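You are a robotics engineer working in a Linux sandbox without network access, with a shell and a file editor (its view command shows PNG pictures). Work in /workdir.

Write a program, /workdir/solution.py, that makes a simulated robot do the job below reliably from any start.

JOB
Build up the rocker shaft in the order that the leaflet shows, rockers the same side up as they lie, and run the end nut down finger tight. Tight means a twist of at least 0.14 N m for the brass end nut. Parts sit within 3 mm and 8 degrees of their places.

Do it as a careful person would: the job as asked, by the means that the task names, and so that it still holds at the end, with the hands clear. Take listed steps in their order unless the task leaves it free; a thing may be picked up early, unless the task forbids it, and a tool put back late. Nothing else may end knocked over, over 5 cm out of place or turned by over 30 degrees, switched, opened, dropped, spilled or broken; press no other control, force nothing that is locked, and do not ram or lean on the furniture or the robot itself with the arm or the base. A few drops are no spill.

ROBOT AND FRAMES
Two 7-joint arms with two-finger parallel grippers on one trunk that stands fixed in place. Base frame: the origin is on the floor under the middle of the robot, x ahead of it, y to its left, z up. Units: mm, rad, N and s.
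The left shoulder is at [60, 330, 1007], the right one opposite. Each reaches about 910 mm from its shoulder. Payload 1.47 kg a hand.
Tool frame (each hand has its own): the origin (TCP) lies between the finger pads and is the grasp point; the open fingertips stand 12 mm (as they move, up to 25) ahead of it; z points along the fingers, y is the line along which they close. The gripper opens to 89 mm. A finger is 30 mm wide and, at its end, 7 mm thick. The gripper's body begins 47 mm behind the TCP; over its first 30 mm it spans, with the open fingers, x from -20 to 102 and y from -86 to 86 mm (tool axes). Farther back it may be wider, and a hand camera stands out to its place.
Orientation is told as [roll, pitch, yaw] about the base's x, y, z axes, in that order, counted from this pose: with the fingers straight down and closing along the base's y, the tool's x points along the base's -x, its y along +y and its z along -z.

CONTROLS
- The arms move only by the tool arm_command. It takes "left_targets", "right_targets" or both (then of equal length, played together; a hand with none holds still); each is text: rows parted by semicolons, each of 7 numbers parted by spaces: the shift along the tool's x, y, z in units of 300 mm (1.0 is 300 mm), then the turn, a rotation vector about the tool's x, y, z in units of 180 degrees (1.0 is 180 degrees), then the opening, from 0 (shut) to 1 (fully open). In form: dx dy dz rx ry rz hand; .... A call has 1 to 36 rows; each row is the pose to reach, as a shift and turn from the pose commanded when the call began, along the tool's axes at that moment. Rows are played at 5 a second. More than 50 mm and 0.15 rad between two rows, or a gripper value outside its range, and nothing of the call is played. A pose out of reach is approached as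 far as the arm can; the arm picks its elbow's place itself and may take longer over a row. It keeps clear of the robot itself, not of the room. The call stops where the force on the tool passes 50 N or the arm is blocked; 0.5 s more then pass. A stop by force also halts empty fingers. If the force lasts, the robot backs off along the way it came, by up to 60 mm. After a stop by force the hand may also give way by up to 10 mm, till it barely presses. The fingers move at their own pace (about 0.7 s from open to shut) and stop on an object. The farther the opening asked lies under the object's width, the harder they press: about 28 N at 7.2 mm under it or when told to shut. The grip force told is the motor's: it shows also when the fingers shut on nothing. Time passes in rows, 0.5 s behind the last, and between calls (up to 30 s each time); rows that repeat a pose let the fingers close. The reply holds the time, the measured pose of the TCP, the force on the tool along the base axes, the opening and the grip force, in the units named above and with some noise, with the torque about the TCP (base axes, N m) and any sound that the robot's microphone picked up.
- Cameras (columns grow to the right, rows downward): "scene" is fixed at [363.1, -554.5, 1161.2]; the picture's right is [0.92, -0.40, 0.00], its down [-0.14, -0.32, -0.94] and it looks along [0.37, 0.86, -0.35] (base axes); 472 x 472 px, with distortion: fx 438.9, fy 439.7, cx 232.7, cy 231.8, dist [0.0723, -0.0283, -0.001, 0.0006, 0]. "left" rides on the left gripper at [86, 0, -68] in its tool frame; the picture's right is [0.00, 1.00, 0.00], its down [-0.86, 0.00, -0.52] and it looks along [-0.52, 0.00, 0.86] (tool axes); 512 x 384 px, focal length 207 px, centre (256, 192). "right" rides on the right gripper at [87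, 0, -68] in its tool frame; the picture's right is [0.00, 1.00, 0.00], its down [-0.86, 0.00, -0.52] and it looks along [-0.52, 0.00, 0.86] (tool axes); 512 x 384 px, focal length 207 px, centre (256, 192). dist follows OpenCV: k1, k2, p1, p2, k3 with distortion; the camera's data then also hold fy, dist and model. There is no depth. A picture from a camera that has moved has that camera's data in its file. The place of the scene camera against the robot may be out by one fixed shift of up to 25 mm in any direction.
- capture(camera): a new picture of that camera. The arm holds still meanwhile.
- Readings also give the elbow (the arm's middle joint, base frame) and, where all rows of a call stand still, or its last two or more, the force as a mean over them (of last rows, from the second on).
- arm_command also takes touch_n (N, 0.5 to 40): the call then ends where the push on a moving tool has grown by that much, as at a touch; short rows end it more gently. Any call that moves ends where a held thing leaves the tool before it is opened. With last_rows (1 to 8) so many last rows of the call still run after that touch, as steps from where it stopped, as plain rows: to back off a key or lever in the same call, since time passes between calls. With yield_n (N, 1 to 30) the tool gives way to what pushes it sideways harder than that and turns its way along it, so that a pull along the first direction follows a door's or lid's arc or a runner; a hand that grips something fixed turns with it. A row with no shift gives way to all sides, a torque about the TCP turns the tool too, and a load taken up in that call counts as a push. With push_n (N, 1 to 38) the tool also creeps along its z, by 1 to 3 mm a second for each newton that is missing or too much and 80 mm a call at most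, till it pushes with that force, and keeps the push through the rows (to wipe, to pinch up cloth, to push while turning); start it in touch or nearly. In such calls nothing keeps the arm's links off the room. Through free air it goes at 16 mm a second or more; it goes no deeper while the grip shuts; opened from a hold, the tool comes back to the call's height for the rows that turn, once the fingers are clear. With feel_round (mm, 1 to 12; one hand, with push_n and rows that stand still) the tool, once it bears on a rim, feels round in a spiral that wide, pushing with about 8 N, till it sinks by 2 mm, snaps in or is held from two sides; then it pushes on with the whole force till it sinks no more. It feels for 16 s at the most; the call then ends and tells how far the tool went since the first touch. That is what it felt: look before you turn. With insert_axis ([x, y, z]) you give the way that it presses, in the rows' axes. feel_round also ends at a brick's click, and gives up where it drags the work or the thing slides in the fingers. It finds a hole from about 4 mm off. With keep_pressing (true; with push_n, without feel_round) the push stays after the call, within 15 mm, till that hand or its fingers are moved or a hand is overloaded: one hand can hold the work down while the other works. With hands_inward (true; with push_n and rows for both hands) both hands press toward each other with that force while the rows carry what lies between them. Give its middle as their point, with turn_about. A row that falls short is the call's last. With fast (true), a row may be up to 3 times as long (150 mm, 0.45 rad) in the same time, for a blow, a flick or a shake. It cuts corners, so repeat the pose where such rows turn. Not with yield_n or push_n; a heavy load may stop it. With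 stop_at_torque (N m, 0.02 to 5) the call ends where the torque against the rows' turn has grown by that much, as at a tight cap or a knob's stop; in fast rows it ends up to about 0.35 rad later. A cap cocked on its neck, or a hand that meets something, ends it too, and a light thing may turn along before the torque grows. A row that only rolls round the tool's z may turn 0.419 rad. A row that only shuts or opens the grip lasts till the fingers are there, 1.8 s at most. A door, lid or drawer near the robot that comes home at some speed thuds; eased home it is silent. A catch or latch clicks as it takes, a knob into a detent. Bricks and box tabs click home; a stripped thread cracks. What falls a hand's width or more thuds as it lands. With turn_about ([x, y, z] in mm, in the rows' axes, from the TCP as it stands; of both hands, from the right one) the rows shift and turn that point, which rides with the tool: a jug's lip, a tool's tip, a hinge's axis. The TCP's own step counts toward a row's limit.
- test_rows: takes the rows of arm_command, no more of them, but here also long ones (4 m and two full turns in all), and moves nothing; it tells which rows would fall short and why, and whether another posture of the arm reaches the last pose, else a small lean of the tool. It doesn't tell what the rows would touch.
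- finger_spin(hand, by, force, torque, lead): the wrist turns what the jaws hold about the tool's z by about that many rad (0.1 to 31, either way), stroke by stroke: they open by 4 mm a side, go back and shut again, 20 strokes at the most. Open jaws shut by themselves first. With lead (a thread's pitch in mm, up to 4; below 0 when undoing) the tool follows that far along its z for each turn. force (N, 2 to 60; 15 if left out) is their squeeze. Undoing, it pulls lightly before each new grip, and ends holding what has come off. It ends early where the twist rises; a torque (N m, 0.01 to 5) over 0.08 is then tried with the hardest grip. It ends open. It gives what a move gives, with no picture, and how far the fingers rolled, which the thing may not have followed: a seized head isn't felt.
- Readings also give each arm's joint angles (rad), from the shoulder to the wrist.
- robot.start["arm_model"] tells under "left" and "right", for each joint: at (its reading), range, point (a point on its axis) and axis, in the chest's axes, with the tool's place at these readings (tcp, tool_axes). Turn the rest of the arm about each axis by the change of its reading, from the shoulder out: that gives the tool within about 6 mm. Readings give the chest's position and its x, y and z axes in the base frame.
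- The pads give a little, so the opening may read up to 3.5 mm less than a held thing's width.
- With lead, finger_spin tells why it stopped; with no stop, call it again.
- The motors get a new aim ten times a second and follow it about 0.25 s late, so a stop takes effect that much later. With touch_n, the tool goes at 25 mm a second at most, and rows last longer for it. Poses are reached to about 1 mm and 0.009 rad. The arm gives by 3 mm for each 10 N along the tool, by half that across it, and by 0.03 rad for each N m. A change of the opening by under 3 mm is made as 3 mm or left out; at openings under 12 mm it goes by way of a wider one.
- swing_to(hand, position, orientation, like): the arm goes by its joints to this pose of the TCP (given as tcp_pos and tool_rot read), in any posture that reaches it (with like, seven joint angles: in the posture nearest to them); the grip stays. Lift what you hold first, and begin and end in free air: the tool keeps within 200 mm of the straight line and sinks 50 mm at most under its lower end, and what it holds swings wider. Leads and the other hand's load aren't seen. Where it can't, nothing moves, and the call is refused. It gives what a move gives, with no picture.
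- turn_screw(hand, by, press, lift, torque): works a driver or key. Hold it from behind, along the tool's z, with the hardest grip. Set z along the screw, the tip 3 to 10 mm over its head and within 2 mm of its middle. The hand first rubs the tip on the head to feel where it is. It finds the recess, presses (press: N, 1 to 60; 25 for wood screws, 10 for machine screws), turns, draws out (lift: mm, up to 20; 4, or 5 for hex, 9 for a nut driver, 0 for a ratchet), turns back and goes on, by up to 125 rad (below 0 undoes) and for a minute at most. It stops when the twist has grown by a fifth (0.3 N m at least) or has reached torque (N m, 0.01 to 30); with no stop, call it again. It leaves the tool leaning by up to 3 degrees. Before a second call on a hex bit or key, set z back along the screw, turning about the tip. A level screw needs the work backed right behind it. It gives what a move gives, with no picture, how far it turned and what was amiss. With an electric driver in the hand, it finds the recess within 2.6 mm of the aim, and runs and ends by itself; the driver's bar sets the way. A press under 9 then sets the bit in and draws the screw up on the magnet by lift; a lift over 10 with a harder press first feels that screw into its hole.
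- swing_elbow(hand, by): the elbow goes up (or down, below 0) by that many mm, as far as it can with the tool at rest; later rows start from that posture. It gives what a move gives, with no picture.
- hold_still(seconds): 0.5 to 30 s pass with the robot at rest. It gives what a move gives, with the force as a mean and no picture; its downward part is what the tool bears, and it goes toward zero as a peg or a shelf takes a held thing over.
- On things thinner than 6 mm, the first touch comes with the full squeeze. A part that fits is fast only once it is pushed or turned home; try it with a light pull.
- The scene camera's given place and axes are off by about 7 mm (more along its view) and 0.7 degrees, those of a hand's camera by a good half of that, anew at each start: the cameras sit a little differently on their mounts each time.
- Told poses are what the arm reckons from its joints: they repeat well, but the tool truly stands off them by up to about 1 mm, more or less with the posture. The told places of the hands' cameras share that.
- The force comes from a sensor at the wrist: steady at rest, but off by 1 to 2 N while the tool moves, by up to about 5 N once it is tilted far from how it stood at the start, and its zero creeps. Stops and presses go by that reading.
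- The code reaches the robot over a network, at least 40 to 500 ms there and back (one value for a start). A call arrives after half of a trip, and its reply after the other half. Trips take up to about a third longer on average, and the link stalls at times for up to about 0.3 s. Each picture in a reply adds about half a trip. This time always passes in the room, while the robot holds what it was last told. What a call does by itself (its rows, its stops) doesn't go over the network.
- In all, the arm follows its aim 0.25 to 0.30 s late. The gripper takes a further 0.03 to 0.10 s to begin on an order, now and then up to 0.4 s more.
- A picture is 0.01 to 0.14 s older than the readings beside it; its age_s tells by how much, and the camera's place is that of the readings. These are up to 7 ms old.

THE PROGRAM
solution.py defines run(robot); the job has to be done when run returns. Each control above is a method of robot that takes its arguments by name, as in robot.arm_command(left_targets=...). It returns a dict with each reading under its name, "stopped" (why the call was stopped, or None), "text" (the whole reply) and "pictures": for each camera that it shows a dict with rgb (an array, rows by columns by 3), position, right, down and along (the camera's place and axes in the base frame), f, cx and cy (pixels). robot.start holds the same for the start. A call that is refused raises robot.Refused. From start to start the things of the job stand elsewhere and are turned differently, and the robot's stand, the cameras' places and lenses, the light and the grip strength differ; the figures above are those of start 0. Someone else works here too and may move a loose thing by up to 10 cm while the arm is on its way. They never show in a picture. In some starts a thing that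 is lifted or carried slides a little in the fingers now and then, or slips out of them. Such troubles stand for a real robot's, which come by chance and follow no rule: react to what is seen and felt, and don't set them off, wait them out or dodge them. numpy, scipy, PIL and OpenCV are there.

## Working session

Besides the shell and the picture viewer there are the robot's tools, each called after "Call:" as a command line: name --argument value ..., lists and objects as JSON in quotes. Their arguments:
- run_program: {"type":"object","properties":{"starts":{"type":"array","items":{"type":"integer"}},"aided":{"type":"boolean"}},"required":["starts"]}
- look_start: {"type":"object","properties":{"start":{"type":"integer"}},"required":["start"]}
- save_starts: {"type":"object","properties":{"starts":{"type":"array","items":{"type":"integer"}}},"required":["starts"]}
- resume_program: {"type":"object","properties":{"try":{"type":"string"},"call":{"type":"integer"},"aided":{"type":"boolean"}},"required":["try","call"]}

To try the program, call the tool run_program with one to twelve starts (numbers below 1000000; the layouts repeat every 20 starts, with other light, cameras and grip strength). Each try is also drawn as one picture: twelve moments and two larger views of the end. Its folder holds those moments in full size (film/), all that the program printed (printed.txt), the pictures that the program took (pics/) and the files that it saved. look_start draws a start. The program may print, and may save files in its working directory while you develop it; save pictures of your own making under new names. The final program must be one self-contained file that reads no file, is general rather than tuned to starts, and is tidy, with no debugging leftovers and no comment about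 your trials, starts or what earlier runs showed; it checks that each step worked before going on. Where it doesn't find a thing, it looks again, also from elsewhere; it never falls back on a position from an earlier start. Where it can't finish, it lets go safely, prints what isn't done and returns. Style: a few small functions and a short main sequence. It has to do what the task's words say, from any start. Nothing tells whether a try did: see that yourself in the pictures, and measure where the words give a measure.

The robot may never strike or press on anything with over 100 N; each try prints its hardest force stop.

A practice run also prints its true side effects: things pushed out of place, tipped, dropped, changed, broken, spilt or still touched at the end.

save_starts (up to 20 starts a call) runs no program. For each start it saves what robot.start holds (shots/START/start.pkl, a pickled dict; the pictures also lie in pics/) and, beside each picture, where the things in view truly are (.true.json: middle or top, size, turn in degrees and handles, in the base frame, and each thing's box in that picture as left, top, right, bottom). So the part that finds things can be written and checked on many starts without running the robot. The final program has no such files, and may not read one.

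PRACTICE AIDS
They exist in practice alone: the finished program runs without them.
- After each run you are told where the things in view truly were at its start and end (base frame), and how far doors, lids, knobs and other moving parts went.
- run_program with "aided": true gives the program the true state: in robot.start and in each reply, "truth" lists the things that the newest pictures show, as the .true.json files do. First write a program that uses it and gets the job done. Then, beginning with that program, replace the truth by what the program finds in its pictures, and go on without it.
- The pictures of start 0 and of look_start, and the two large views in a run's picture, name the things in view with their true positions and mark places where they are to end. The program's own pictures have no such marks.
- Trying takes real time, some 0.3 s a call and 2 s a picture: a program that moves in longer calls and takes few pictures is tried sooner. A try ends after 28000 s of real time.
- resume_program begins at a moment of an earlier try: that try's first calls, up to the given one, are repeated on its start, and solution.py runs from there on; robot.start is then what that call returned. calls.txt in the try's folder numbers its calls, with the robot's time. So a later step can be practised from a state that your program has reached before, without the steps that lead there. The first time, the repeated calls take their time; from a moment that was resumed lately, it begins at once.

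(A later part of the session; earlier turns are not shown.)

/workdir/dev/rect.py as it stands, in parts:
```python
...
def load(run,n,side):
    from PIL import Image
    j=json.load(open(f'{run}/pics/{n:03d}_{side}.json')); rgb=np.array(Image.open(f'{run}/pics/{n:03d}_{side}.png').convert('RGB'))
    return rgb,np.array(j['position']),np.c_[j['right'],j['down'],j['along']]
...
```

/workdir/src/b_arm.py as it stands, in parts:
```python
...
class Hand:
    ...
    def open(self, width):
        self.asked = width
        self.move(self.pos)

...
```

```bash
cd /workdir; ls; ls src dev runs; wc -l src/* dev/*; cat src/a_head.py
```

```text
dev
pics
runs
shots
solution.py
src
start0
v
dev:
e1.py
e2.py
e3.py
e4.py
e5.py
fing.py
kin.py
lib0.py
mont.py
rect.py

runs:
002_start0
003_start12
004_start12
005_start12
005_start3
006_start0
006_start1
006_start2
006_start3
006_start4
006_start5
007_start12
007_start23
007_start3
007_start32

src:
a_head.py
b_arm.py
d_plan.py
  126 src/a_head.py
  131 src/b_arm.py
   94 src/d_plan.py
   23 dev/e1.py
   30 dev/e2.py
   53 dev/e3.py
   63 dev/e4.py
   44 dev/e5.py
   65 dev/fing.py
   29 dev/kin.py
   29 dev/lib0.py
   16 dev/mont.py
   26 dev/rect.py
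  729 total
"""Builds up the rocker shaft and runs its end nut down finger tight.

Each part is found with a hand camera, taken by its hub with the hand leaning so far that
the shaft passes behind the gripper, threaded on by feel and carried down to its seat.
Lengths are in mm, headings in degrees about the base's z axis.
"""
from dataclasses import dataclass, replace
from itertools import product

import cv2
import numpy as np
from scipy.ndimage import gaussian_filter, map_coordinates
from scipy.optimize import least_squares, minimize
from scipy.spatial.transform import Rotation

# The leaflet's order, from the foot of the shaft up. The nut comes last.
GROUP = ["black rocker", "pedestal", "blue rocker"]
ORDER = GROUP + ["spring"] + GROUP + ["spring"] + GROUP + ["collar"]

PLATE_TOP, FIRST_SEAT, SHOULDER, SHAFT_TOP = 12.0, 26.0, 252.0, 264.0  # over the board
BOARD_SIZE, BOARD_THICKNESS = (300.0, 660.0), 12.0
THREAD_PITCH, NUT_TORQUE = 1.75, 0.2
LEAN = 40.0  # of the hand, from the vertical, while it carries a part down the shaft
UP = np.array([0.0, 0.0, 1.0])
FINGERS_DOWN = np.diag([-1.0, 1.0, -1.0])


class Trouble(Exception):
    """A step did not work out."""


def spin(heading):
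    return Rotation.from_euler("z", heading, degrees=True).as_matrix()


def toward(heading):
    return spin(heading)[:, 0]


def wrap(angle, period=360.0):
    return (angle + period / 2) % period - period / 2


def tool_axes(heading, lean):
    """The fingers point down and, by `lean`, toward `heading`; the camera trails."""
    return Rotation.from_euler("yz", [-lean, heading], degrees=True).as_matrix() @ FINGERS_DOWN


# ---------------------------------------------------------------- the things

def prism(outline, low, high):
    return np.array([[(x, y, z) for x, y in outline] for z in (low, high)], float)


def block(x0, x1, y0, y1, low, high):
    return prism([(x0, y0), (x1, y0), (x1, y1), (x0, y1)], low, high)


def disc(radius, low, high, x=0.0, y=0.0, corners=24):
    angles = np.arange(corners) * 2 * np.pi / corners
    return prism(np.c_[x + radius * np.cos(angles), y + radius * np.sin(angles)], low, high)


@dataclass(frozen=True)
class Kind:
    """A kind of thing, about its bore, lying as it is to sit when the stand's label faces -x."""
    height: float
    bore: float
    solids: tuple  # convex prisms
    grips: tuple = ()  # heading of the hand, point (x, y) between the fingers, width
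    period: float = 360.0  # the turn after which it looks the same; 0 for round things


def hub_grips(width, headings):
    return tuple((heading, (0.0, 0.0), width) for heading in headings)


ROCKER = Kind(16.0, 19.2, (
    disc(14, 0, 16),
    prism([(8.5, -11), (-7.5, -12), (2, -35), (7, -35)], 3, 13),
    prism([(7.5, 11), (6, 18), (-5, 18), (-7, 11)], 3, 13),
    block(-5.5, 6.5, 17.5, 28, 3, 13),
    block(-12, 14.5, 20.5, 25.5, 6, 10),
    disc(4.3, 3, 13, -1.5, -33.5, 8),
), hub_grips(28, (-68, 68, -90, 90, -112, 112)) + ((0, (0, -5), 67), (180, (0, -5), 67)))
KINDS = {
    "black rocker": ROCKER,
    "blue rocker": ROCKER,
    "pedestal": Kind(20.0, 19.2, (
        disc(15, 0, 20),
        prism([(-9, 11.5), (-26, 14.5), (-26, -14.5), (-9, -11.5)], 0, 20),
        block(-33, -26, -27, 27, 0, 20),
    ), ((-90, (-9, 0), 48), (90, (-9, 0), 48)) + hub_grips(30, (0, 180, 155, -155))),
    "spring": Kind(30.0, 19.5, (disc(12.5, 0, 30),), hub_grips(25, range(-180, 180, 15)), 0),
    "collar": Kind(10.0, 19.2, (disc(15.5, 0, 10),), hub_grips(31, range(-180, 180, 15)), 0),
    "nut": Kind(12.0, 12.0, (disc(15, 0, 12, corners=6),), hub_grips(26, range(-180, 180, 60)), 60),
    "stand": Kind(SHAFT_TOP, 0.0, (
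        block(-70, 70, -70, 70, 0, PLATE_TOP), disc(18, 0, FIRST_SEAT), disc(9, 0, SHAFT_TOP))),
    "board": Kind(0.0, 0.0, (
        block(-150, 150, -330, 330, -BOARD_THICKNESS, 0),
        block(-130, 130, 312, 326, 0, 12), block(-130, 130, -326, -312, 0, 12))),
}


@dataclass(frozen=True, eq=False)
class Thing:
    name: str
    pos: np.ndarray  # the middle of the bore at the thing's underside
    heading: float = 0.0
    score: float = 1.0  # how well it matched the picture

    @property
    def kind(self):
        return KINDS[self.name]

    def at(self, *local):
        return self.pos + spin(self.heading) @ local

    def solids(self):
        turn = spin(self.heading).T
        return [self.pos + solid @ turn for solid in self.kind.solids]

    def distance(self, other):
        return np.linalg.norm((self.pos - other.pos)[:2])
```

```bash
cd /workdir; cat src/b_arm.py src/d_plan.py
```

```text
# ---------------------------------------------------------------- the arms

class Chain:
    """An arm's kinematics, from the model that the robot gives."""
    REST_PULL = np.array([0.0, 0.0, 1.0, 0.0, 0.5, 0.0, 0.15])  # elbow up, wrist mid-range

    def __init__(self, start, side):
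        model, chest = start["arm_model"][side], np.array(start["chest position"])
        self.at = np.array(model["at"])
        self.low, self.high = np.array(model["range"]).T
        self.points = np.array(model["point"]) + chest
        self.axes = np.array(model["axis"])
        self.tcp = np.array(model["tcp"]) + chest
        self.tool = Rotation.from_matrix(np.transpose(model["tool_axes"])).as_matrix()

    def forward(self, joints):
        """The TCP, the tool's axes, and each joint's point and axis."""
        turns = Rotation.from_rotvec(self.axes * (joints - self.at)[:, None]).as_matrix()
        turn, shift, points, axes = np.eye(3), np.zeros(3), [], []
        for point, axis, own in zip(self.points, self.axes, turns):
            points.append(turn @ point + shift)
            axes.append(turn @ axis)
            shift, turn = shift + turn @ (point - own @ point), turn @ own
        return turn @ self.tcp + shift, turn @ self.tool, np.array(points), np.array(axes)

    def solve(self, pos, tool, joints):
        """Joint angles for a pose, continued from `joints`; None where it is out of reach."""
        for step in range(60):
            at, now, points, axes = self.forward(joints)
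            error = np.r_[(pos - at) / 300, Rotation.from_matrix(tool @ now.T).as_rotvec()]
            if step > 25 and np.linalg.norm(error) < 0.002:
                return joints
            jacobian = np.r_[np.cross(axes, at - points).T / 300, axes.T]
            inverse = jacobian.T @ np.linalg.inv(jacobian @ jacobian.T + 3e-4 * np.eye(6))
            change = inverse @ error
            if step < 22:
                change -= 0.4 * (np.eye(7) - inverse @ jacobian) @ (self.REST_PULL * joints)
            change *= 0.35 / max(0.35, np.abs(change).max())
            joints = np.clip(joints + change, self.low + 0.12, self.high - 0.12)
        return None

    def postures(self, pos, tool):
        """The ways to hold a pose, the wrist rolled one way or the other, the easier first."""
        bearing = np.arctan2(*(pos - self.points[0])[1::-1]) * self.axes[0, 2]
        seeds = [np.array([bearing, 0.6, 0, 1.7, 0.5 * way, 0.7, 1.8 * way]) for way in (1, -1)]
        found = [self.solve(pos, tool, seed) for seed in seeds]
        found = [joints for joints in found if joints is not None and abs(joints[2]) < 1.0]
        return sorted(found, key=lambda joints: self.REST_PULL @ joints ** 2)


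class Hand:
    """One arm with its gripper and camera."""
    FULL_OPENING = 89.0

    def __init__(self, robot, side):
        self.robot, self.side = robot, side
        self.outward = 1 if side == "left" else -1
        self.chain = Chain(robot.start, side)
        self.read(robot.start)
        self.asked = self.width
        self.mount = None

    def read(self, reply):
        side = self.side
        self.pos = np.array(reply[f"{side}_tcp_pos"])
        self.axes = Rotation.from_euler("xyz", reply[f"{side}_tool_rot"]).as_matrix() @ FINGERS_DOWN
        self.joints = np.array(reply[f"{side}_joint angles"])
        self.force = np.array(reply[f"{side}_wrist_force"])
        self.width = reply[f"{side}_width"]
        self.stopped = reply["stopped"]
        return reply

    def move(self, pos, axes=None, step=30.0, **options):
        """Goes straight to a pose; tells whether it got there."""
        axes = self.axes if axes is None else axes
        shift = self.axes.T @ (pos - self.pos)
        turn = Rotation.from_matrix(self.axes.T @ axes).as_rotvec()
        count = int(min(36, max(np.linalg.norm(shift) / step, np.linalg.norm(turn) / 0.12) + 1))
        opening = min(1.0, self.asked / self.FULL_OPENING)
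        rows = [[*shift * share / 300, *turn * share / np.pi, opening]
                for share in np.arange(1, count + 1) / count]
        text = "; ".join(" ".join(f"{value:.5f}" for value in row) for row in rows)
        self.read(self.robot.arm_command(**{f"{self.side}_targets": text}, **options))
        return not self.stopped and np.linalg.norm(self.pos - pos) < 4

    def open(self, width):
        self.asked = width
        self.move(self.pos)

    def swing(self, joints):
        """Goes by the joints to a posture; tells whether it got there."""
        pos, axes = self.chain.forward(joints)[:2]
        angles = Rotation.from_matrix(axes @ FINGERS_DOWN).as_euler("xyz")
        try:
            self.read(self.robot.swing_to(hand=self.side, position=pos.tolist(),
                                          orientation=angles.tolist(), like=joints.tolist()))
        except self.robot.Refused:
            return False
        return np.linalg.norm(self.pos - pos) < 10

    def feel_down(self, radius):
        """Feels round, pressing straight down, till the held part sinks."""
        self.move(self.pos, push_n=4, feel_round=radius, insert_axis=(-self.axes[2]).tolist())

    def holds(self, width):
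        return abs(self.width - width + 0.5) < 2.5


def fingertip(width):
    """How far the fingertips stand ahead of the TCP at an opening."""
    return np.interp(width, [29, 45, 54, 67, 89], [25.2, 23.8, 22.2, 19.9, 11.7])


def hand_points(width):
    """Points on the outside of the gripper and its camera, in the tool frame."""
    def box(xs, ys, zs, gap):
        ticks = [np.linspace(a, b, int(abs(b - a) / gap) + 2) for a, b in (xs, ys, zs)]
        return np.array(list(product(*ticks)))

    half, tip = width / 2, fingertip(width)
    points = np.vstack([
        box((-15, 15), (half, half + 7), (tip - 42, tip), 4),  # finger
        box((-7, 7), (half + 7, half + 12), (tip - 50, tip - 9), 7),  # its rib
        box((-8, 8), (half, 56 + width / 3), (-65, -30), 12),  # knuckle
        box((-20, 20), (0, 48), (-80, -47), 16), box((-38, 38), (0, 50), (-150, -80), 16),  # body
        box((-54, -38), (0, 15), (-120, -80), 16), box((-45, 45), (0, 45), (-290, -150), 24),
        box((76, 95), (0, 14), (-90, -63), 6), box((95, 108), (0, 14), (-95, -78), 7),  # camera
    ])
    return np.vstack([points, points * [1, -1, 1]])


# ---------------------------------------------------------------- planning

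class Relief:
    """How high things stand over each spot of the bench, with a margin round them."""
    SPAN = 700

    def __init__(self, board, things, margin=2):
        self.corner = board.pos[:2] - self.SPAN
        self.floor = board.pos[2] - BOARD_THICKNESS
        leaflet = board.pos + block(190, 600, -600, 600, 0, 270) @ spin(board.heading).T
        solids = [leaflet] + [solid for thing in [board, *things] for solid in thing.solids()]
        tops = np.full((2 * self.SPAN, 2 * self.SPAN), self.floor, np.float32)
        for solid in sorted(solids, key=lambda solid: solid[1, 0, 2]):
            cells = np.round(solid[1, :, :2] - self.corner).astype(np.int32)
            cv2.fillConvexPoly(tops, cells, float(solid[1, 0, 2]))
        round_kernel = cv2.getStructuringElement(cv2.MORPH_ELLIPSE, (2 * margin + 1,) * 2)
        self.tops = cv2.dilate(tops, round_kernel)

    def clearance(self, points):
        """How far the points stay above everything, at the least."""
        cells = np.clip(np.round(points[:, :2] - self.corner), 0, 2 * self.SPAN - 1).astype(int)
        return (points[:, 2] - self.tops[cells[:, 1], cells[:, 0]]).min()


def arm_points(hand, joints, width):
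    """Points on the outside of the hand and the forearm in a posture."""
    pos, axes, points, _ = hand.chain.forward(joints)
    spine = np.vstack([np.linspace(points[3], points[4], 25), np.linspace(points[4], points[6], 8)])
    ring = disc(55, -50, 0, corners=20)[0] * [[[1, 1, 0.4]], [[0.6, 0.6, 1]]]
    forearm = (spine[:, None] + ring.reshape(-1, 3)).reshape(-1, 3)
    return np.vstack([pos + hand_points(width) @ axes.T, forearm])


@dataclass(frozen=True)
class Grip:
    """How a hand holds a part."""
    hand: Hand
    heading: float  # of the hand, less that of the part
    point: tuple
    width: float
    lean: float

    @property
    def opening(self):
        return self.width + 14

    def pose(self, part):
        """The TCP and the tool's axes, the fingers ending just over the part's underside."""
        heading, lean = part.heading + self.heading, np.radians(self.lean)
        over = fingertip(self.width) * np.cos(lean) + 15 * np.sin(lean) + 1.5
        ahead = 7.0 * self.lean / LEAN
        pos = part.at(*self.point, over) - ahead * toward(heading)
        return pos, tool_axes(heading, self.lean)

    def fits(self, part, relief):
        """Whether the hand can come down round the part without touching anything."""
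        pos, axes = self.pose(part)
        return all(relief.clearance(pos + hand_points(width) @ axes.T) > 0.5
                   for width in (self.opening, self.width))

    def postures(self, part, relief):
        """The arm's postures for taking the part, or setting it down, where it is."""
        if not self.fits(part, relief):
            return []
        return [joints for joints in self.hand.chain.postures(*self.pose(part))
                if relief.clearance(arm_points(self.hand, joints, self.width)) > -1]


def grips(hand, part, leans):
    return [Grip(hand, *grip, lean) for lean in leans for grip in part.kind.grips]


def travel(hand, goal, relief):
    """Swings the arm to a posture, by a detour nearer the robot where something is in the way."""
    def clear(a, b):
        return all(relief.clearance(arm_points(hand, joints, hand.width)) > 12
                   for joints in np.linspace(a, b, 30))

    def drawn_back(joints, by):
        pos, axes = hand.chain.forward(joints)[:2]
        return hand.chain.solve(np.array([pos[0] - by, pos[1], relief.floor + 340]), axes, joints)

    routes = [[goal]]
    for by in (60, 200):
        first, last = drawn_back(hand.joints, by), drawn_back(goal, by)
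        routes += [[first, goal], [last, goal], [first, last, goal]]
    for route in routes:
        if any(joints is None for joints in route):
            continue
        if all(map(clear, [hand.joints] + route, route)) and all(map(hand.swing, route)):
            return
    raise Trouble(f"the {hand.side} arm found no free way")
```

```bash
cd /workdir; cat dev/lib0.py dev/e5.py dev/fing.py dev/rect.py dev/mont.py
```

```text
import numpy as np, pickle
from scipy.spatial.transform import Rotation as Rot
DOWN = np.diag([-1.0, 1.0, -1.0])
def tool_axes(az, tilt):
    return Rot.from_euler('yz', [-np.radians(tilt), np.radians(az)]).as_matrix() @ DOWN
class Arm:
    def __init__(s, robot, side):
        s.robot, s.side = robot, side
        s.take(robot.start); s.grip = s.width/89.0
    def take(s, r):
        s.r = r
        s.p = np.array(r[s.side+'_tcp_pos'], float)
        s.R = Rot.from_euler('xyz', r[s.side+'_tool_rot']).as_matrix() @ DOWN
        s.width = r[s.side+'_width']; s.force=np.array(r[s.side+'_wrist_force']); s.q=np.array(r[s.side+'_joint angles'])
        return r
    def rows(s, p, R, grip=None, step=40, turn=0.13, hold=0):
        if grip is not None: s.grip = min(1,max(0,grip/89.0))
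        d = s.R.T @ (np.array(p,float)-s.p); w = Rot.from_matrix(s.R.T @ R).as_rotvec()
        n = int(max(1, np.ceil(np.linalg.norm(d)/step), np.ceil(np.linalg.norm(w)/turn)))
        rows = [np.r_[d*k/n/300, w*k/n/np.pi, min(1,s.grip)] for k in list(range(1,n+1))+[n]*hold]
        return '; '.join(' '.join('%.5f'%x for x in r) for r in rows)
    def go(s, p, R=None, grip=None, step=40, turn=0.13, hold=0, **kw):
        R = s.R if R is None else R
        r = s.take(s.robot.arm_command(**{s.side+'_targets': s.rows(p,R,grip,step,turn,hold)}, **kw))
        print(s.side,'go',np.round(p,1),'->',s.p,'err %.1f %.3f'%(np.linalg.norm(s.p-p),Rot.from_matrix(s.R.T@R).magnitude()),'F',s.force,'w',s.width,'q',s.q,r['stopped'])
        return r
LOG=[]
def shot(robot, cam, tag=''):
    r = robot.capture(camera=cam); LOG.append((tag,cam,r)); pickle.dump(LOG,open('log.pkl','wb')); return r
import time
def swing(A,p,R,like):
    r=A.take(A.robot.swing_to(hand=A.side,position=[float(x) for x in p],orientation=[float(x) for x in Rot.from_matrix(R@DOWN).as_euler('xyz')],like=like))
def dirv(a): return np.array([np.cos(np.radians(a)),np.sin(np.radians(a)),0])
def hub(t):
    c=np.array(t['centre']); y=t['yaw']
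    if 'rocker' in t['name']: c=c-5*dirv(y)-0.5*dirv(y+90)
    c[2]=t['foot_top_z'][0]; return c
def run(robot):
    A=Arm(robot,'right')
    swing(A,[560,-100,1000],tool_axes(20,0),[0.1,.3,.3,1.8,.3,1,2.5])
    r=shot(robot,'right'); names=[t['name'] for t in r['truth']]
    idx=[i for i,t in enumerate(r['truth']) if any(k in t['name'] for k in('blue','spring','collar')) and t['centre'][0]<770]
    n=0
    for rep in range(7):
      for i in idx:
        t=A.r['truth'][i] if n else r['truth'][i]
        if t['tilt']>5 or not(600<t['centre'][0]<780) or not -130<t['centre'][1]<40: continue
        rocker='rocker' in t['name']
        if rocker and abs(t['yaw']+90)>35: continue
        n+=1
        T=40; AHEAD=6; DEPTH=29+1.2
        swing(A,[620,-100,900],tool_axes(60,T),[0.0,.5,.3,1.9,.8,.5,1.5])
        for k in range(2):
            t=A.r['truth'][i]; az=68+t['yaw']+90 if rocker else 75
            R=tool_axes(az,T); p=hub(t)-AHEAD*dirv(az)+[0,0,DEPTH+0]
            if k==0 or np.linalg.norm(A.p-p-[0,0,50])>4: A.go(p+[0,0,50],R,grip=45)
        A.go(p,R,step=15); A.go(p,R,grip=0)
        def rel(): 
            t=A.r['truth'][i]; d=t['centre']-A.p; return np.array([d@dirv(az),d@dirv(az+90),d[2]]),t
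        r0,_=rel(); t0=A.r['t']; last=r0; print('CYCLE',n,t['name'],'t',t0,'w',A.width,A.r['right_finger_force'])
        path=[[0,0,40],[0,0,80],[0,0,140],[0,0,200],[0,0,270],[0,50,270],[0,0,150],[0,0,30]] if rep%2==0 else [[0,0,35],[-30,0,35],[-30,80,35],[0,0,35],[0,0,150],[0,0,270],[0,0,30]]
        for d in path:
            A.go(p+d,R); rr,t=rel()
            if np.linalg.norm(rr-last)>1.8 or A.r['stopped']: print('  SLIDE at',d,'dt %.1f'%(A.r['t']-t0),(rr-last).round(1),'tilt',t['tilt'],'yaw',t['yaw'],'w',A.width,(A.r['stopped'] or '')[:60],[l for l in A.r['text'].split('\n') if 'sound' in l or 'thud' in l])
            last=rr
            if A.width<15: break
        if A.width<15:
            A.take(robot.hold_still(seconds=1.5)); t=A.r['truth'][i]; print('  DROPPED from',A.p,'rests',t['centre'],t['yaw'],t['tilt'])
        else:
            A.go(p,R,touch_n=4,step=5)
        A.go(A.p,R,grip=45); A.go(A.p+[0,0,50],R)
        t=A.r['truth'][i]; print('  BACK',t['centre'],t['yaw'],t['tilt'])
    print('done'+' '*2500)
import pickle,numpy as np,sys,cv2,glob
sys.path.insert(0,'dev')
from kin import *
from scipy.ndimage import map_coordinates, gaussian_filter
np.set_printoptions(precision=2,suppress=True,linewidth=160)
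def proj(P,C,A,f=206.9):
    q=(P-C)@A; return q[...,:2]/q[...,2:]*f+[255.5,191.5]
def pts(g,h):
    xf,xn,zt,th,zt2,xn2=g
    P=[];D=[];O=[]
    for s in(1,-1):
        for a,b,n,out in (((xf,h,-18),(xf,h,7),14,(-1,-1,0)),((-11,h,zt),(11,h,zt),12,(0,-1,1)),((xn,h+1.8,zt2),(xn,h+4.5,zt2),4,(1,0,1)),((xn2,h+th,-3),(xn2,h+th,8),8,(1,1,0))):
            m=np.array([1,s,1]);a=np.array(a)*m;b=np.array(b)*m
            P+=list(np.linspace(a,b,n));D+=[b-a]*n;O+=[np.array(out)*m]*n
    return np.array(P),np.array(D,float),np.array(O,float)
def normals(P,D,O,C,A):
    u=proj(P,C,A);t=proj(P+D*1e-3,C,A)-u;n=t[:,::-1]*[1,-1];n/=np.linalg.norm(n,axis=1)[:,None]
    o=proj(P+O*.1,C,A)-u; n*=np.sign((n*o).sum(1))[:,None]; return u,n
def edges(I,u,n,reach):
    s=np.arange(-reach-1,reach+1.01,.25)
    X=u[:,None]+n[:,None]*s[None,:,None]
    pr=map_coordinates(I,[X[...,1],X[...,0]],order=1,mode='nearest')
    g=pr[:,8:]-pr[:,:-8]; s=s[4:-4]
    k=g.argmax(1); w=np.maximum(g-.5*g.max(1)[:,None],0)*(abs(s-s[k][:,None])<1.6)
    return (w*s).sum(1)/(w.sum(1)+1e-9),g.max(1)
def cam(e,C,A): return C+e[:3],Rot.from_rotvec(np.radians(e[3:])).as_matrix()@A
def calib(rgb,C,A,h,g):
    I=rgb.astype(float).mean(2); I=gaussian_filter(I,.6)
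    P,D,O=pts(g,h); e=np.zeros(6)
    u,n=normals(P,D,O,C,A)
    dark=np.median(map_coordinates(I,(u-6*n).T[::-1],order=1))
    J=np.clip(I,0,dark+35)
    grid=np.stack(np.meshgrid(*[np.arange(-9,9.1,1)]*3),-1).reshape(-1,3)
    U=proj(P[None]-grid[:,None],C,A)
    sc=(map_coordinates(J,np.moveaxis((U+1.5*n)[...,::-1],-1,0),order=1)-map_coordinates(J,np.moveaxis((U-1.5*n)[...,::-1],-1,0),order=1)).sum(1)
    e[:3]=grid[sc.argmax()]
    for reach in (2.5,1.5):
        u,n=normals(P,D,O,*cam(e,C,A)); d,w=edges(I,u,n,reach); T=u+n*d[:,None]; W=np.clip(w/25,0,1)
        f=lambda e: np.r_[((proj(P,*cam(e,C,A))-T)*n).sum(1)*W/.4,e[:3]/2.5,e[3:]/.25]
        r=least_squares(f,e,loss='soft_l1'); e=r.x
    return e,T,n,W,np.median(abs(r.fun[:-6]))*.4
if __name__=='__main__':
    data=[]
    for fn in sorted(glob.glob('shots/*/start.pkl')):
        s=pickle.load(open(fn,'rb'))
        for side in('left','right'):
            p=s['pictures'][side];R=Rot.from_euler('xyz',s[side+'_tool_rot']).as_matrix()@DOWN
            data.append((p['rgb'],R.T@(p['position']-s[side+'_tcp_pos']),R.T@np.c_[p['right'],p['down'],p['along']],s[side+'_width']/2))
    g=np.array([-15,15,11.8,6,11.8,15])
    for it in range(4):
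        res=[calib(*d,g) for d in data]
        E=np.array([r[0] for r in res]); print('g',g,'mean',E.mean(0),'sd',E.std(0),'res',np.mean([r[4] for r in res]))
        def f(x):
            gg=x[:6];out=[]
            for d,r,e in zip(data,res,x[6:].reshape(-1,6)):
                P=pts(gg,d[3])[0]; out+=[((proj(P,*cam(e,d[1],d[2]))-r[1])*r[2]).sum(1)*r[3]/.4,e[:3]/2.5,e[3:]/.25]
            out.append((gg-[-15,15,11.8,6,11.8,15])/2); out.append([(gg[0]+gg[1])/.1,(gg[2]-11.8)/.1])
            return np.concatenate(out)
        g=least_squares(f,np.r_[g,E.ravel()],loss='soft_l1',max_nfev=6).x[:6]
    print(np.c_[E,[r[4] for r in res]][:12]); print(g)
    d,r=data[6],res[6]
    im=cv2.resize(d[0],None,fx=4,fy=4,interpolation=cv2.INTER_CUBIC)
    for p in proj(pts(g,d[3])[0],*cam(r[0],d[1],d[2])): cv2.circle(im,tuple(((p+.5)*4).astype(int)),1,(0,255,0),-1)
    cv2.imwrite('v/a.png',im[800:1450,400:1700,::-1])
    print(np.mean([((proj(pts(g,d[3])[0],*cam(r[0],d[1],d[2]))-r[1])*r[2]).sum(1) for d,r in zip(data,res)],0).reshape(2,-1))
import sys; sys.path.insert(0,'dev')
from fing import *
import json
G=np.array([-14.53,14.54,11.75,6.35,11.93,16.43])
def load(run,n,side):
    from PIL import Image
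    j=json.load(open(f'{run}/pics/{n:03d}_{side}.json')); rgb=np.array(Image.open(f'{run}/pics/{n:03d}_{side}.png').convert('RGB'))
    return rgb,np.array(j['position']),np.c_[j['right'],j['down'],j['along']]
def mount(start,side):
    s=pickle.load(open(f'shots/{start}/start.pkl','rb'));p=s['pictures'][side];R=Rot.from_euler('xyz',s[side+'_tool_rot']).as_matrix()@DOWN
    C,A=R.T@(p['position']-s[side+'_tcp_pos']),R.T@np.c_[p['right'],p['down'],p['along']]
    e=calib(p['rgb'],C,A,s[side+'_width']/2,G)[0]
    C2,A2=cam(e,C,A); return A.T@(C2-C),A.T@A2
def rect(rgb,C,A,c,z,half=45,sc=9):
    g=(np.arange(2*half*sc)+.5)/sc-half
    X,Y=np.meshgrid(c[0]-g,c[1]-g,indexing='ij'); u=proj(np.stack([X,Y,X*0+z],-1),C,A).astype(np.float32)
    im=cv2.remap(rgb,u[...,0],u[...,1],cv2.INTER_CUBIC)
    for k in range(-40,41,10):
        for l in range(-40,41,10): cv2.circle(im,((half+k)*sc,(half+l)*sc),2 if k or l else 4,(255,0,0),-1)
    return im
if __name__=='__main__':
    out=[]
    for n,side,c,z in ((13,'right',(622,-109),768),(33,'left',(620,305),772),(33,'left',(621,410),768),(20,'right',(645,45),764)):
        d,dA=mount(0,side);rgb,C,A=load('runs/002_start0',n,side); print(C)
        out.append(rect(rgb,C+A@d,A@dA,c,z))
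    cv2.imwrite('v/a.png',np.vstack([np.hstack(out[:2]),np.hstack(out[2:])])[...,::-1])
import sys
from PIL import Image, ImageDraw
# usage: mont.py out cols scale rot files...
out,cols,sc,rot=sys.argv[1],int(sys.argv[2]),float(sys.argv[3]),int(sys.argv[4]); fs=sys.argv[5:]
ims=[]
for f in fs:
    crop=None
    if ':' in f: f,c=f.split(':'); crop=[int(x) for x in c.split(',')]
    im=Image.open(f).convert('RGB')
    if crop: im=im.crop(crop)
    if 'scene' not in f: im=im.rotate(rot,expand=True)
    im=im.resize((int(im.width*sc),int(im.height*sc)),Image.LANCZOS); ImageDraw.Draw(im).text((3,3),f.split('/')[-1],fill=(255,255,0)); ims.append(im)
w=max(i.width for i in ims);h=max(i.height for i in ims)
W=Image.new('RGB',(w*cols,h*((len(ims)+cols-1)//cols)))
for k,i in enumerate(ims): W.paste(i,((k%cols)*w,(k//cols)*h))
W.save(out)
```

View /workdir/start0/pics/000_scene.png

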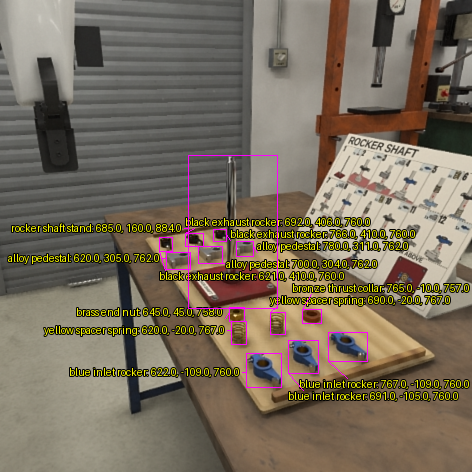

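```bash
cd /workdir; ls runs/002_start0/pics | grep png | tr '\n' ' '; python -c "
import json
print(json.dumps(json.load(open('shots/0/pics/000_scene.true.json')))[:3500])"; python dev/rect.py
```

```text
000_left.png 000_right.png 000_scene.png 002_right.png 004_right.png 007_right.png 009_right.png 010_scene.png 013_right.png 016_right.png 018_right.png 020_right.png 027_left.png 029_left.png 033_left.png 035_left.png 039_left.png 040_scene.png 043_left.png 044_scene.png {"time_s": 0.0, "things": [{"name": "black exhaust rocker", "centre": [692.0, 406.0, 760.0], "size": [67.0, 29.0, 16.0], "yaw": -82.0, "tilt": 0, "foot_top_z": [752.0, 768.0], "box": [185, 233, 203, 246]}, {"name": "alloy pedestal", "centre": [700.0, 304.0, 762.0], "size": [54.0, 48.0, 20.0], "yaw": -86.0, "tilt": 0, "foot_top_z": [752.0, 772.0], "box": [198, 246, 222, 263]}, {"name": "blue inlet rocker", "centre": [767.0, -109.0, 760.0], "size": [67.0, 29.0, 16.0], "yaw": -85.0, "tilt": 0, "foot_top_z": [752.0, 768.0], "box": [328, 332, 367, 361]}, {"name": "yellow spacer spring", "centre": [620.0, -20.0, 767.0], "size": [25.0, 25.0, 30.0], "yaw": -90.0, "tilt": 0, "foot_top_z": [752.0, 782.0], "box": [231, 321, 246, 344]}, {"name": "black exhaust rocker", "centre": [621.0, 410.0, 760.0], "size": [67.0, 29.0, 16.0], "yaw": -96.0, "tilt": 0, "foot_top_z": [752.0, 768.0], "box": [159, 237, 172, 251]}, {"name": "alloy pedestal", "centre": [780.0, 311.0, 762.0], "size": [54.0, 48.0, 20.0], "yaw": -95.0, "tilt": 0, "foot_top_z": [752.0, 772.0], "box": [236, 241, 253, 256]}, {"name": "blue inlet rocker", "centre": [691.0, -105.0, 760.0], "size": [67.0, 29.0, 16.0], "yaw": -98.0, "tilt": 0, "foot_top_z": [752.0, 768.0], "box": [288, 340, 318, 373]}, {"name": "yellow spacer spring", "centre": [690.0, -20.0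, 767.0], "size": [25.0, 25.0, 30.0], "yaw": -90.0, "tilt": 0, "foot_top_z": [752.0, 782.0], "box": [270, 312, 285, 334]}, {"name": "black exhaust rocker", "centre": [766.0, 410.0, 760.0], "size": [67.0, 29.0, 16.0], "yaw": -94.0, "tilt": 0, "foot_top_z": [752.0, 768.0], "box": [213, 229, 226, 241]}, {"name": "alloy pedestal", "centre": [620.0, 305.0, 762.0], "size": [54.0, 48.0, 20.0], "yaw": -90.0, "tilt": 0, "foot_top_z": [752.0, 772.0], "box": [166, 252, 190, 269]}, {"name": "blue inlet rocker", "centre": [622.0, -109.0, 760.0], "size": [67.0, 29.0, 16.0], "yaw": -86.0, "tilt": 0, "foot_top_z": [752.0, 768.0], "box": [246, 353, 281, 387]}, {"name": "bronze thrust collar", "centre": [765.0, -10.0, 757.0], "size": [31.0, 31.0, 10.0], "yaw": -90.0, "tilt": 0, "foot_top_z": [752.0, 762.0], "box": [302, 309, 321, 323]}, {"name": "brass end nut", "centre": [645.0, 45.0, 758.0], "size": [26.0, 30.0, 12.0], "yaw": -90.0, "tilt": 0, "foot_top_z": [752.0, 764.0], "box": [229, 307, 244, 321]}, {"name": "rocker shaft stand", "centre": [685.0, 160.0, 884.0], "size": [140.0, 140.0, 264.0], "yaw": -90.0, "tilt": 0, "foot_top_z": [752.0, 1016.0], "box": [188, 155, 277, 308]}]}
[ 604.  -104.9  897.6]
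[643.3 406.1 917.6]
[643.3 406.1 917.6]
[558.9  31.6 897.8]
```

View /workdir/v/a.png

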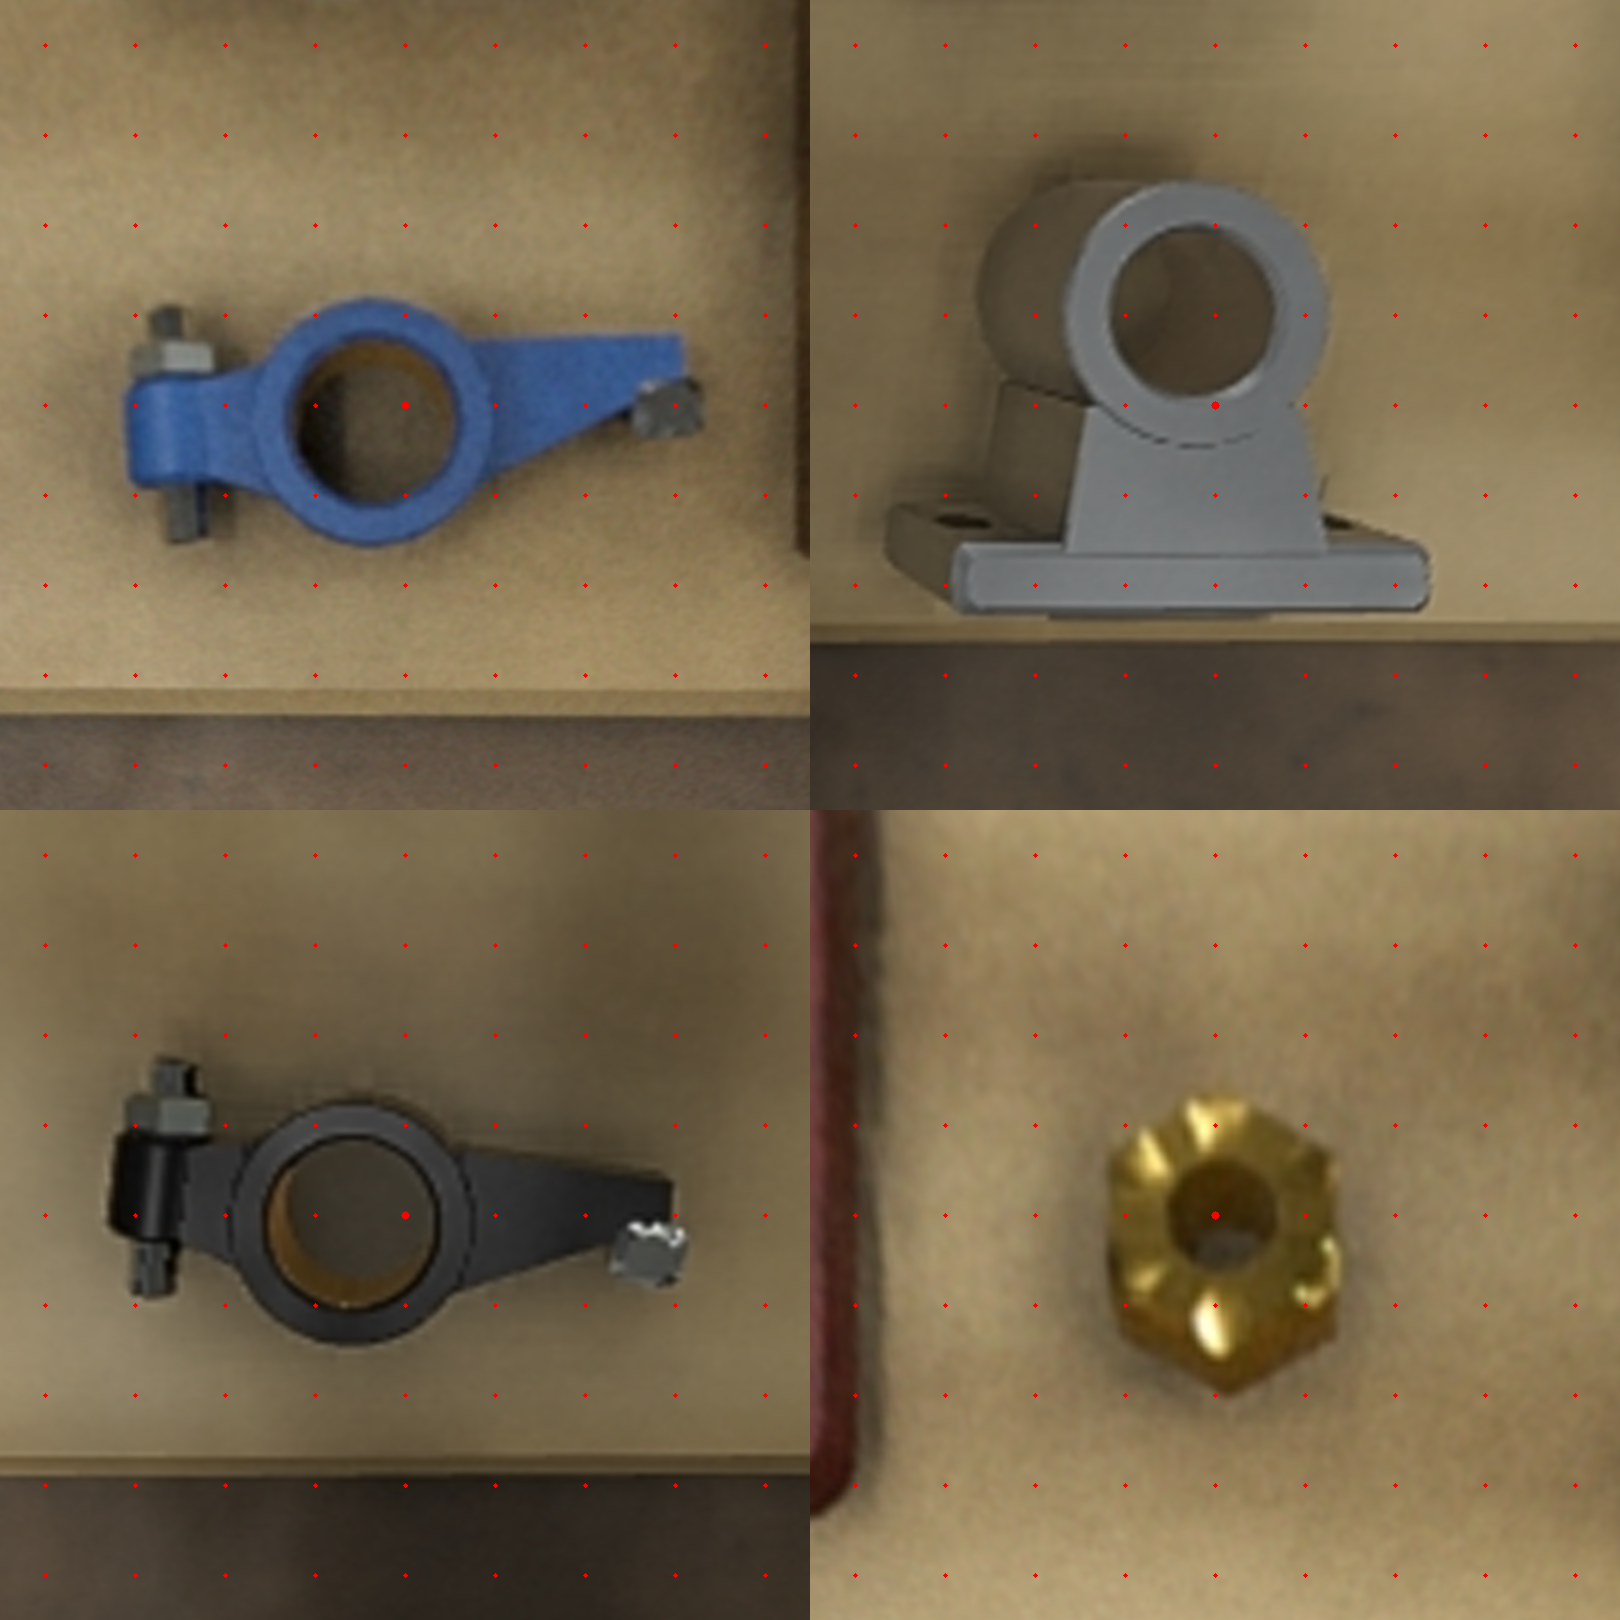

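```bash
cd /workdir; python dev/mont.py v/b.png 3 1 180 runs/002_start0/pics/0{02,04,07,13,20,27,29,33,35}_*.png
```

```text
(no output)
```

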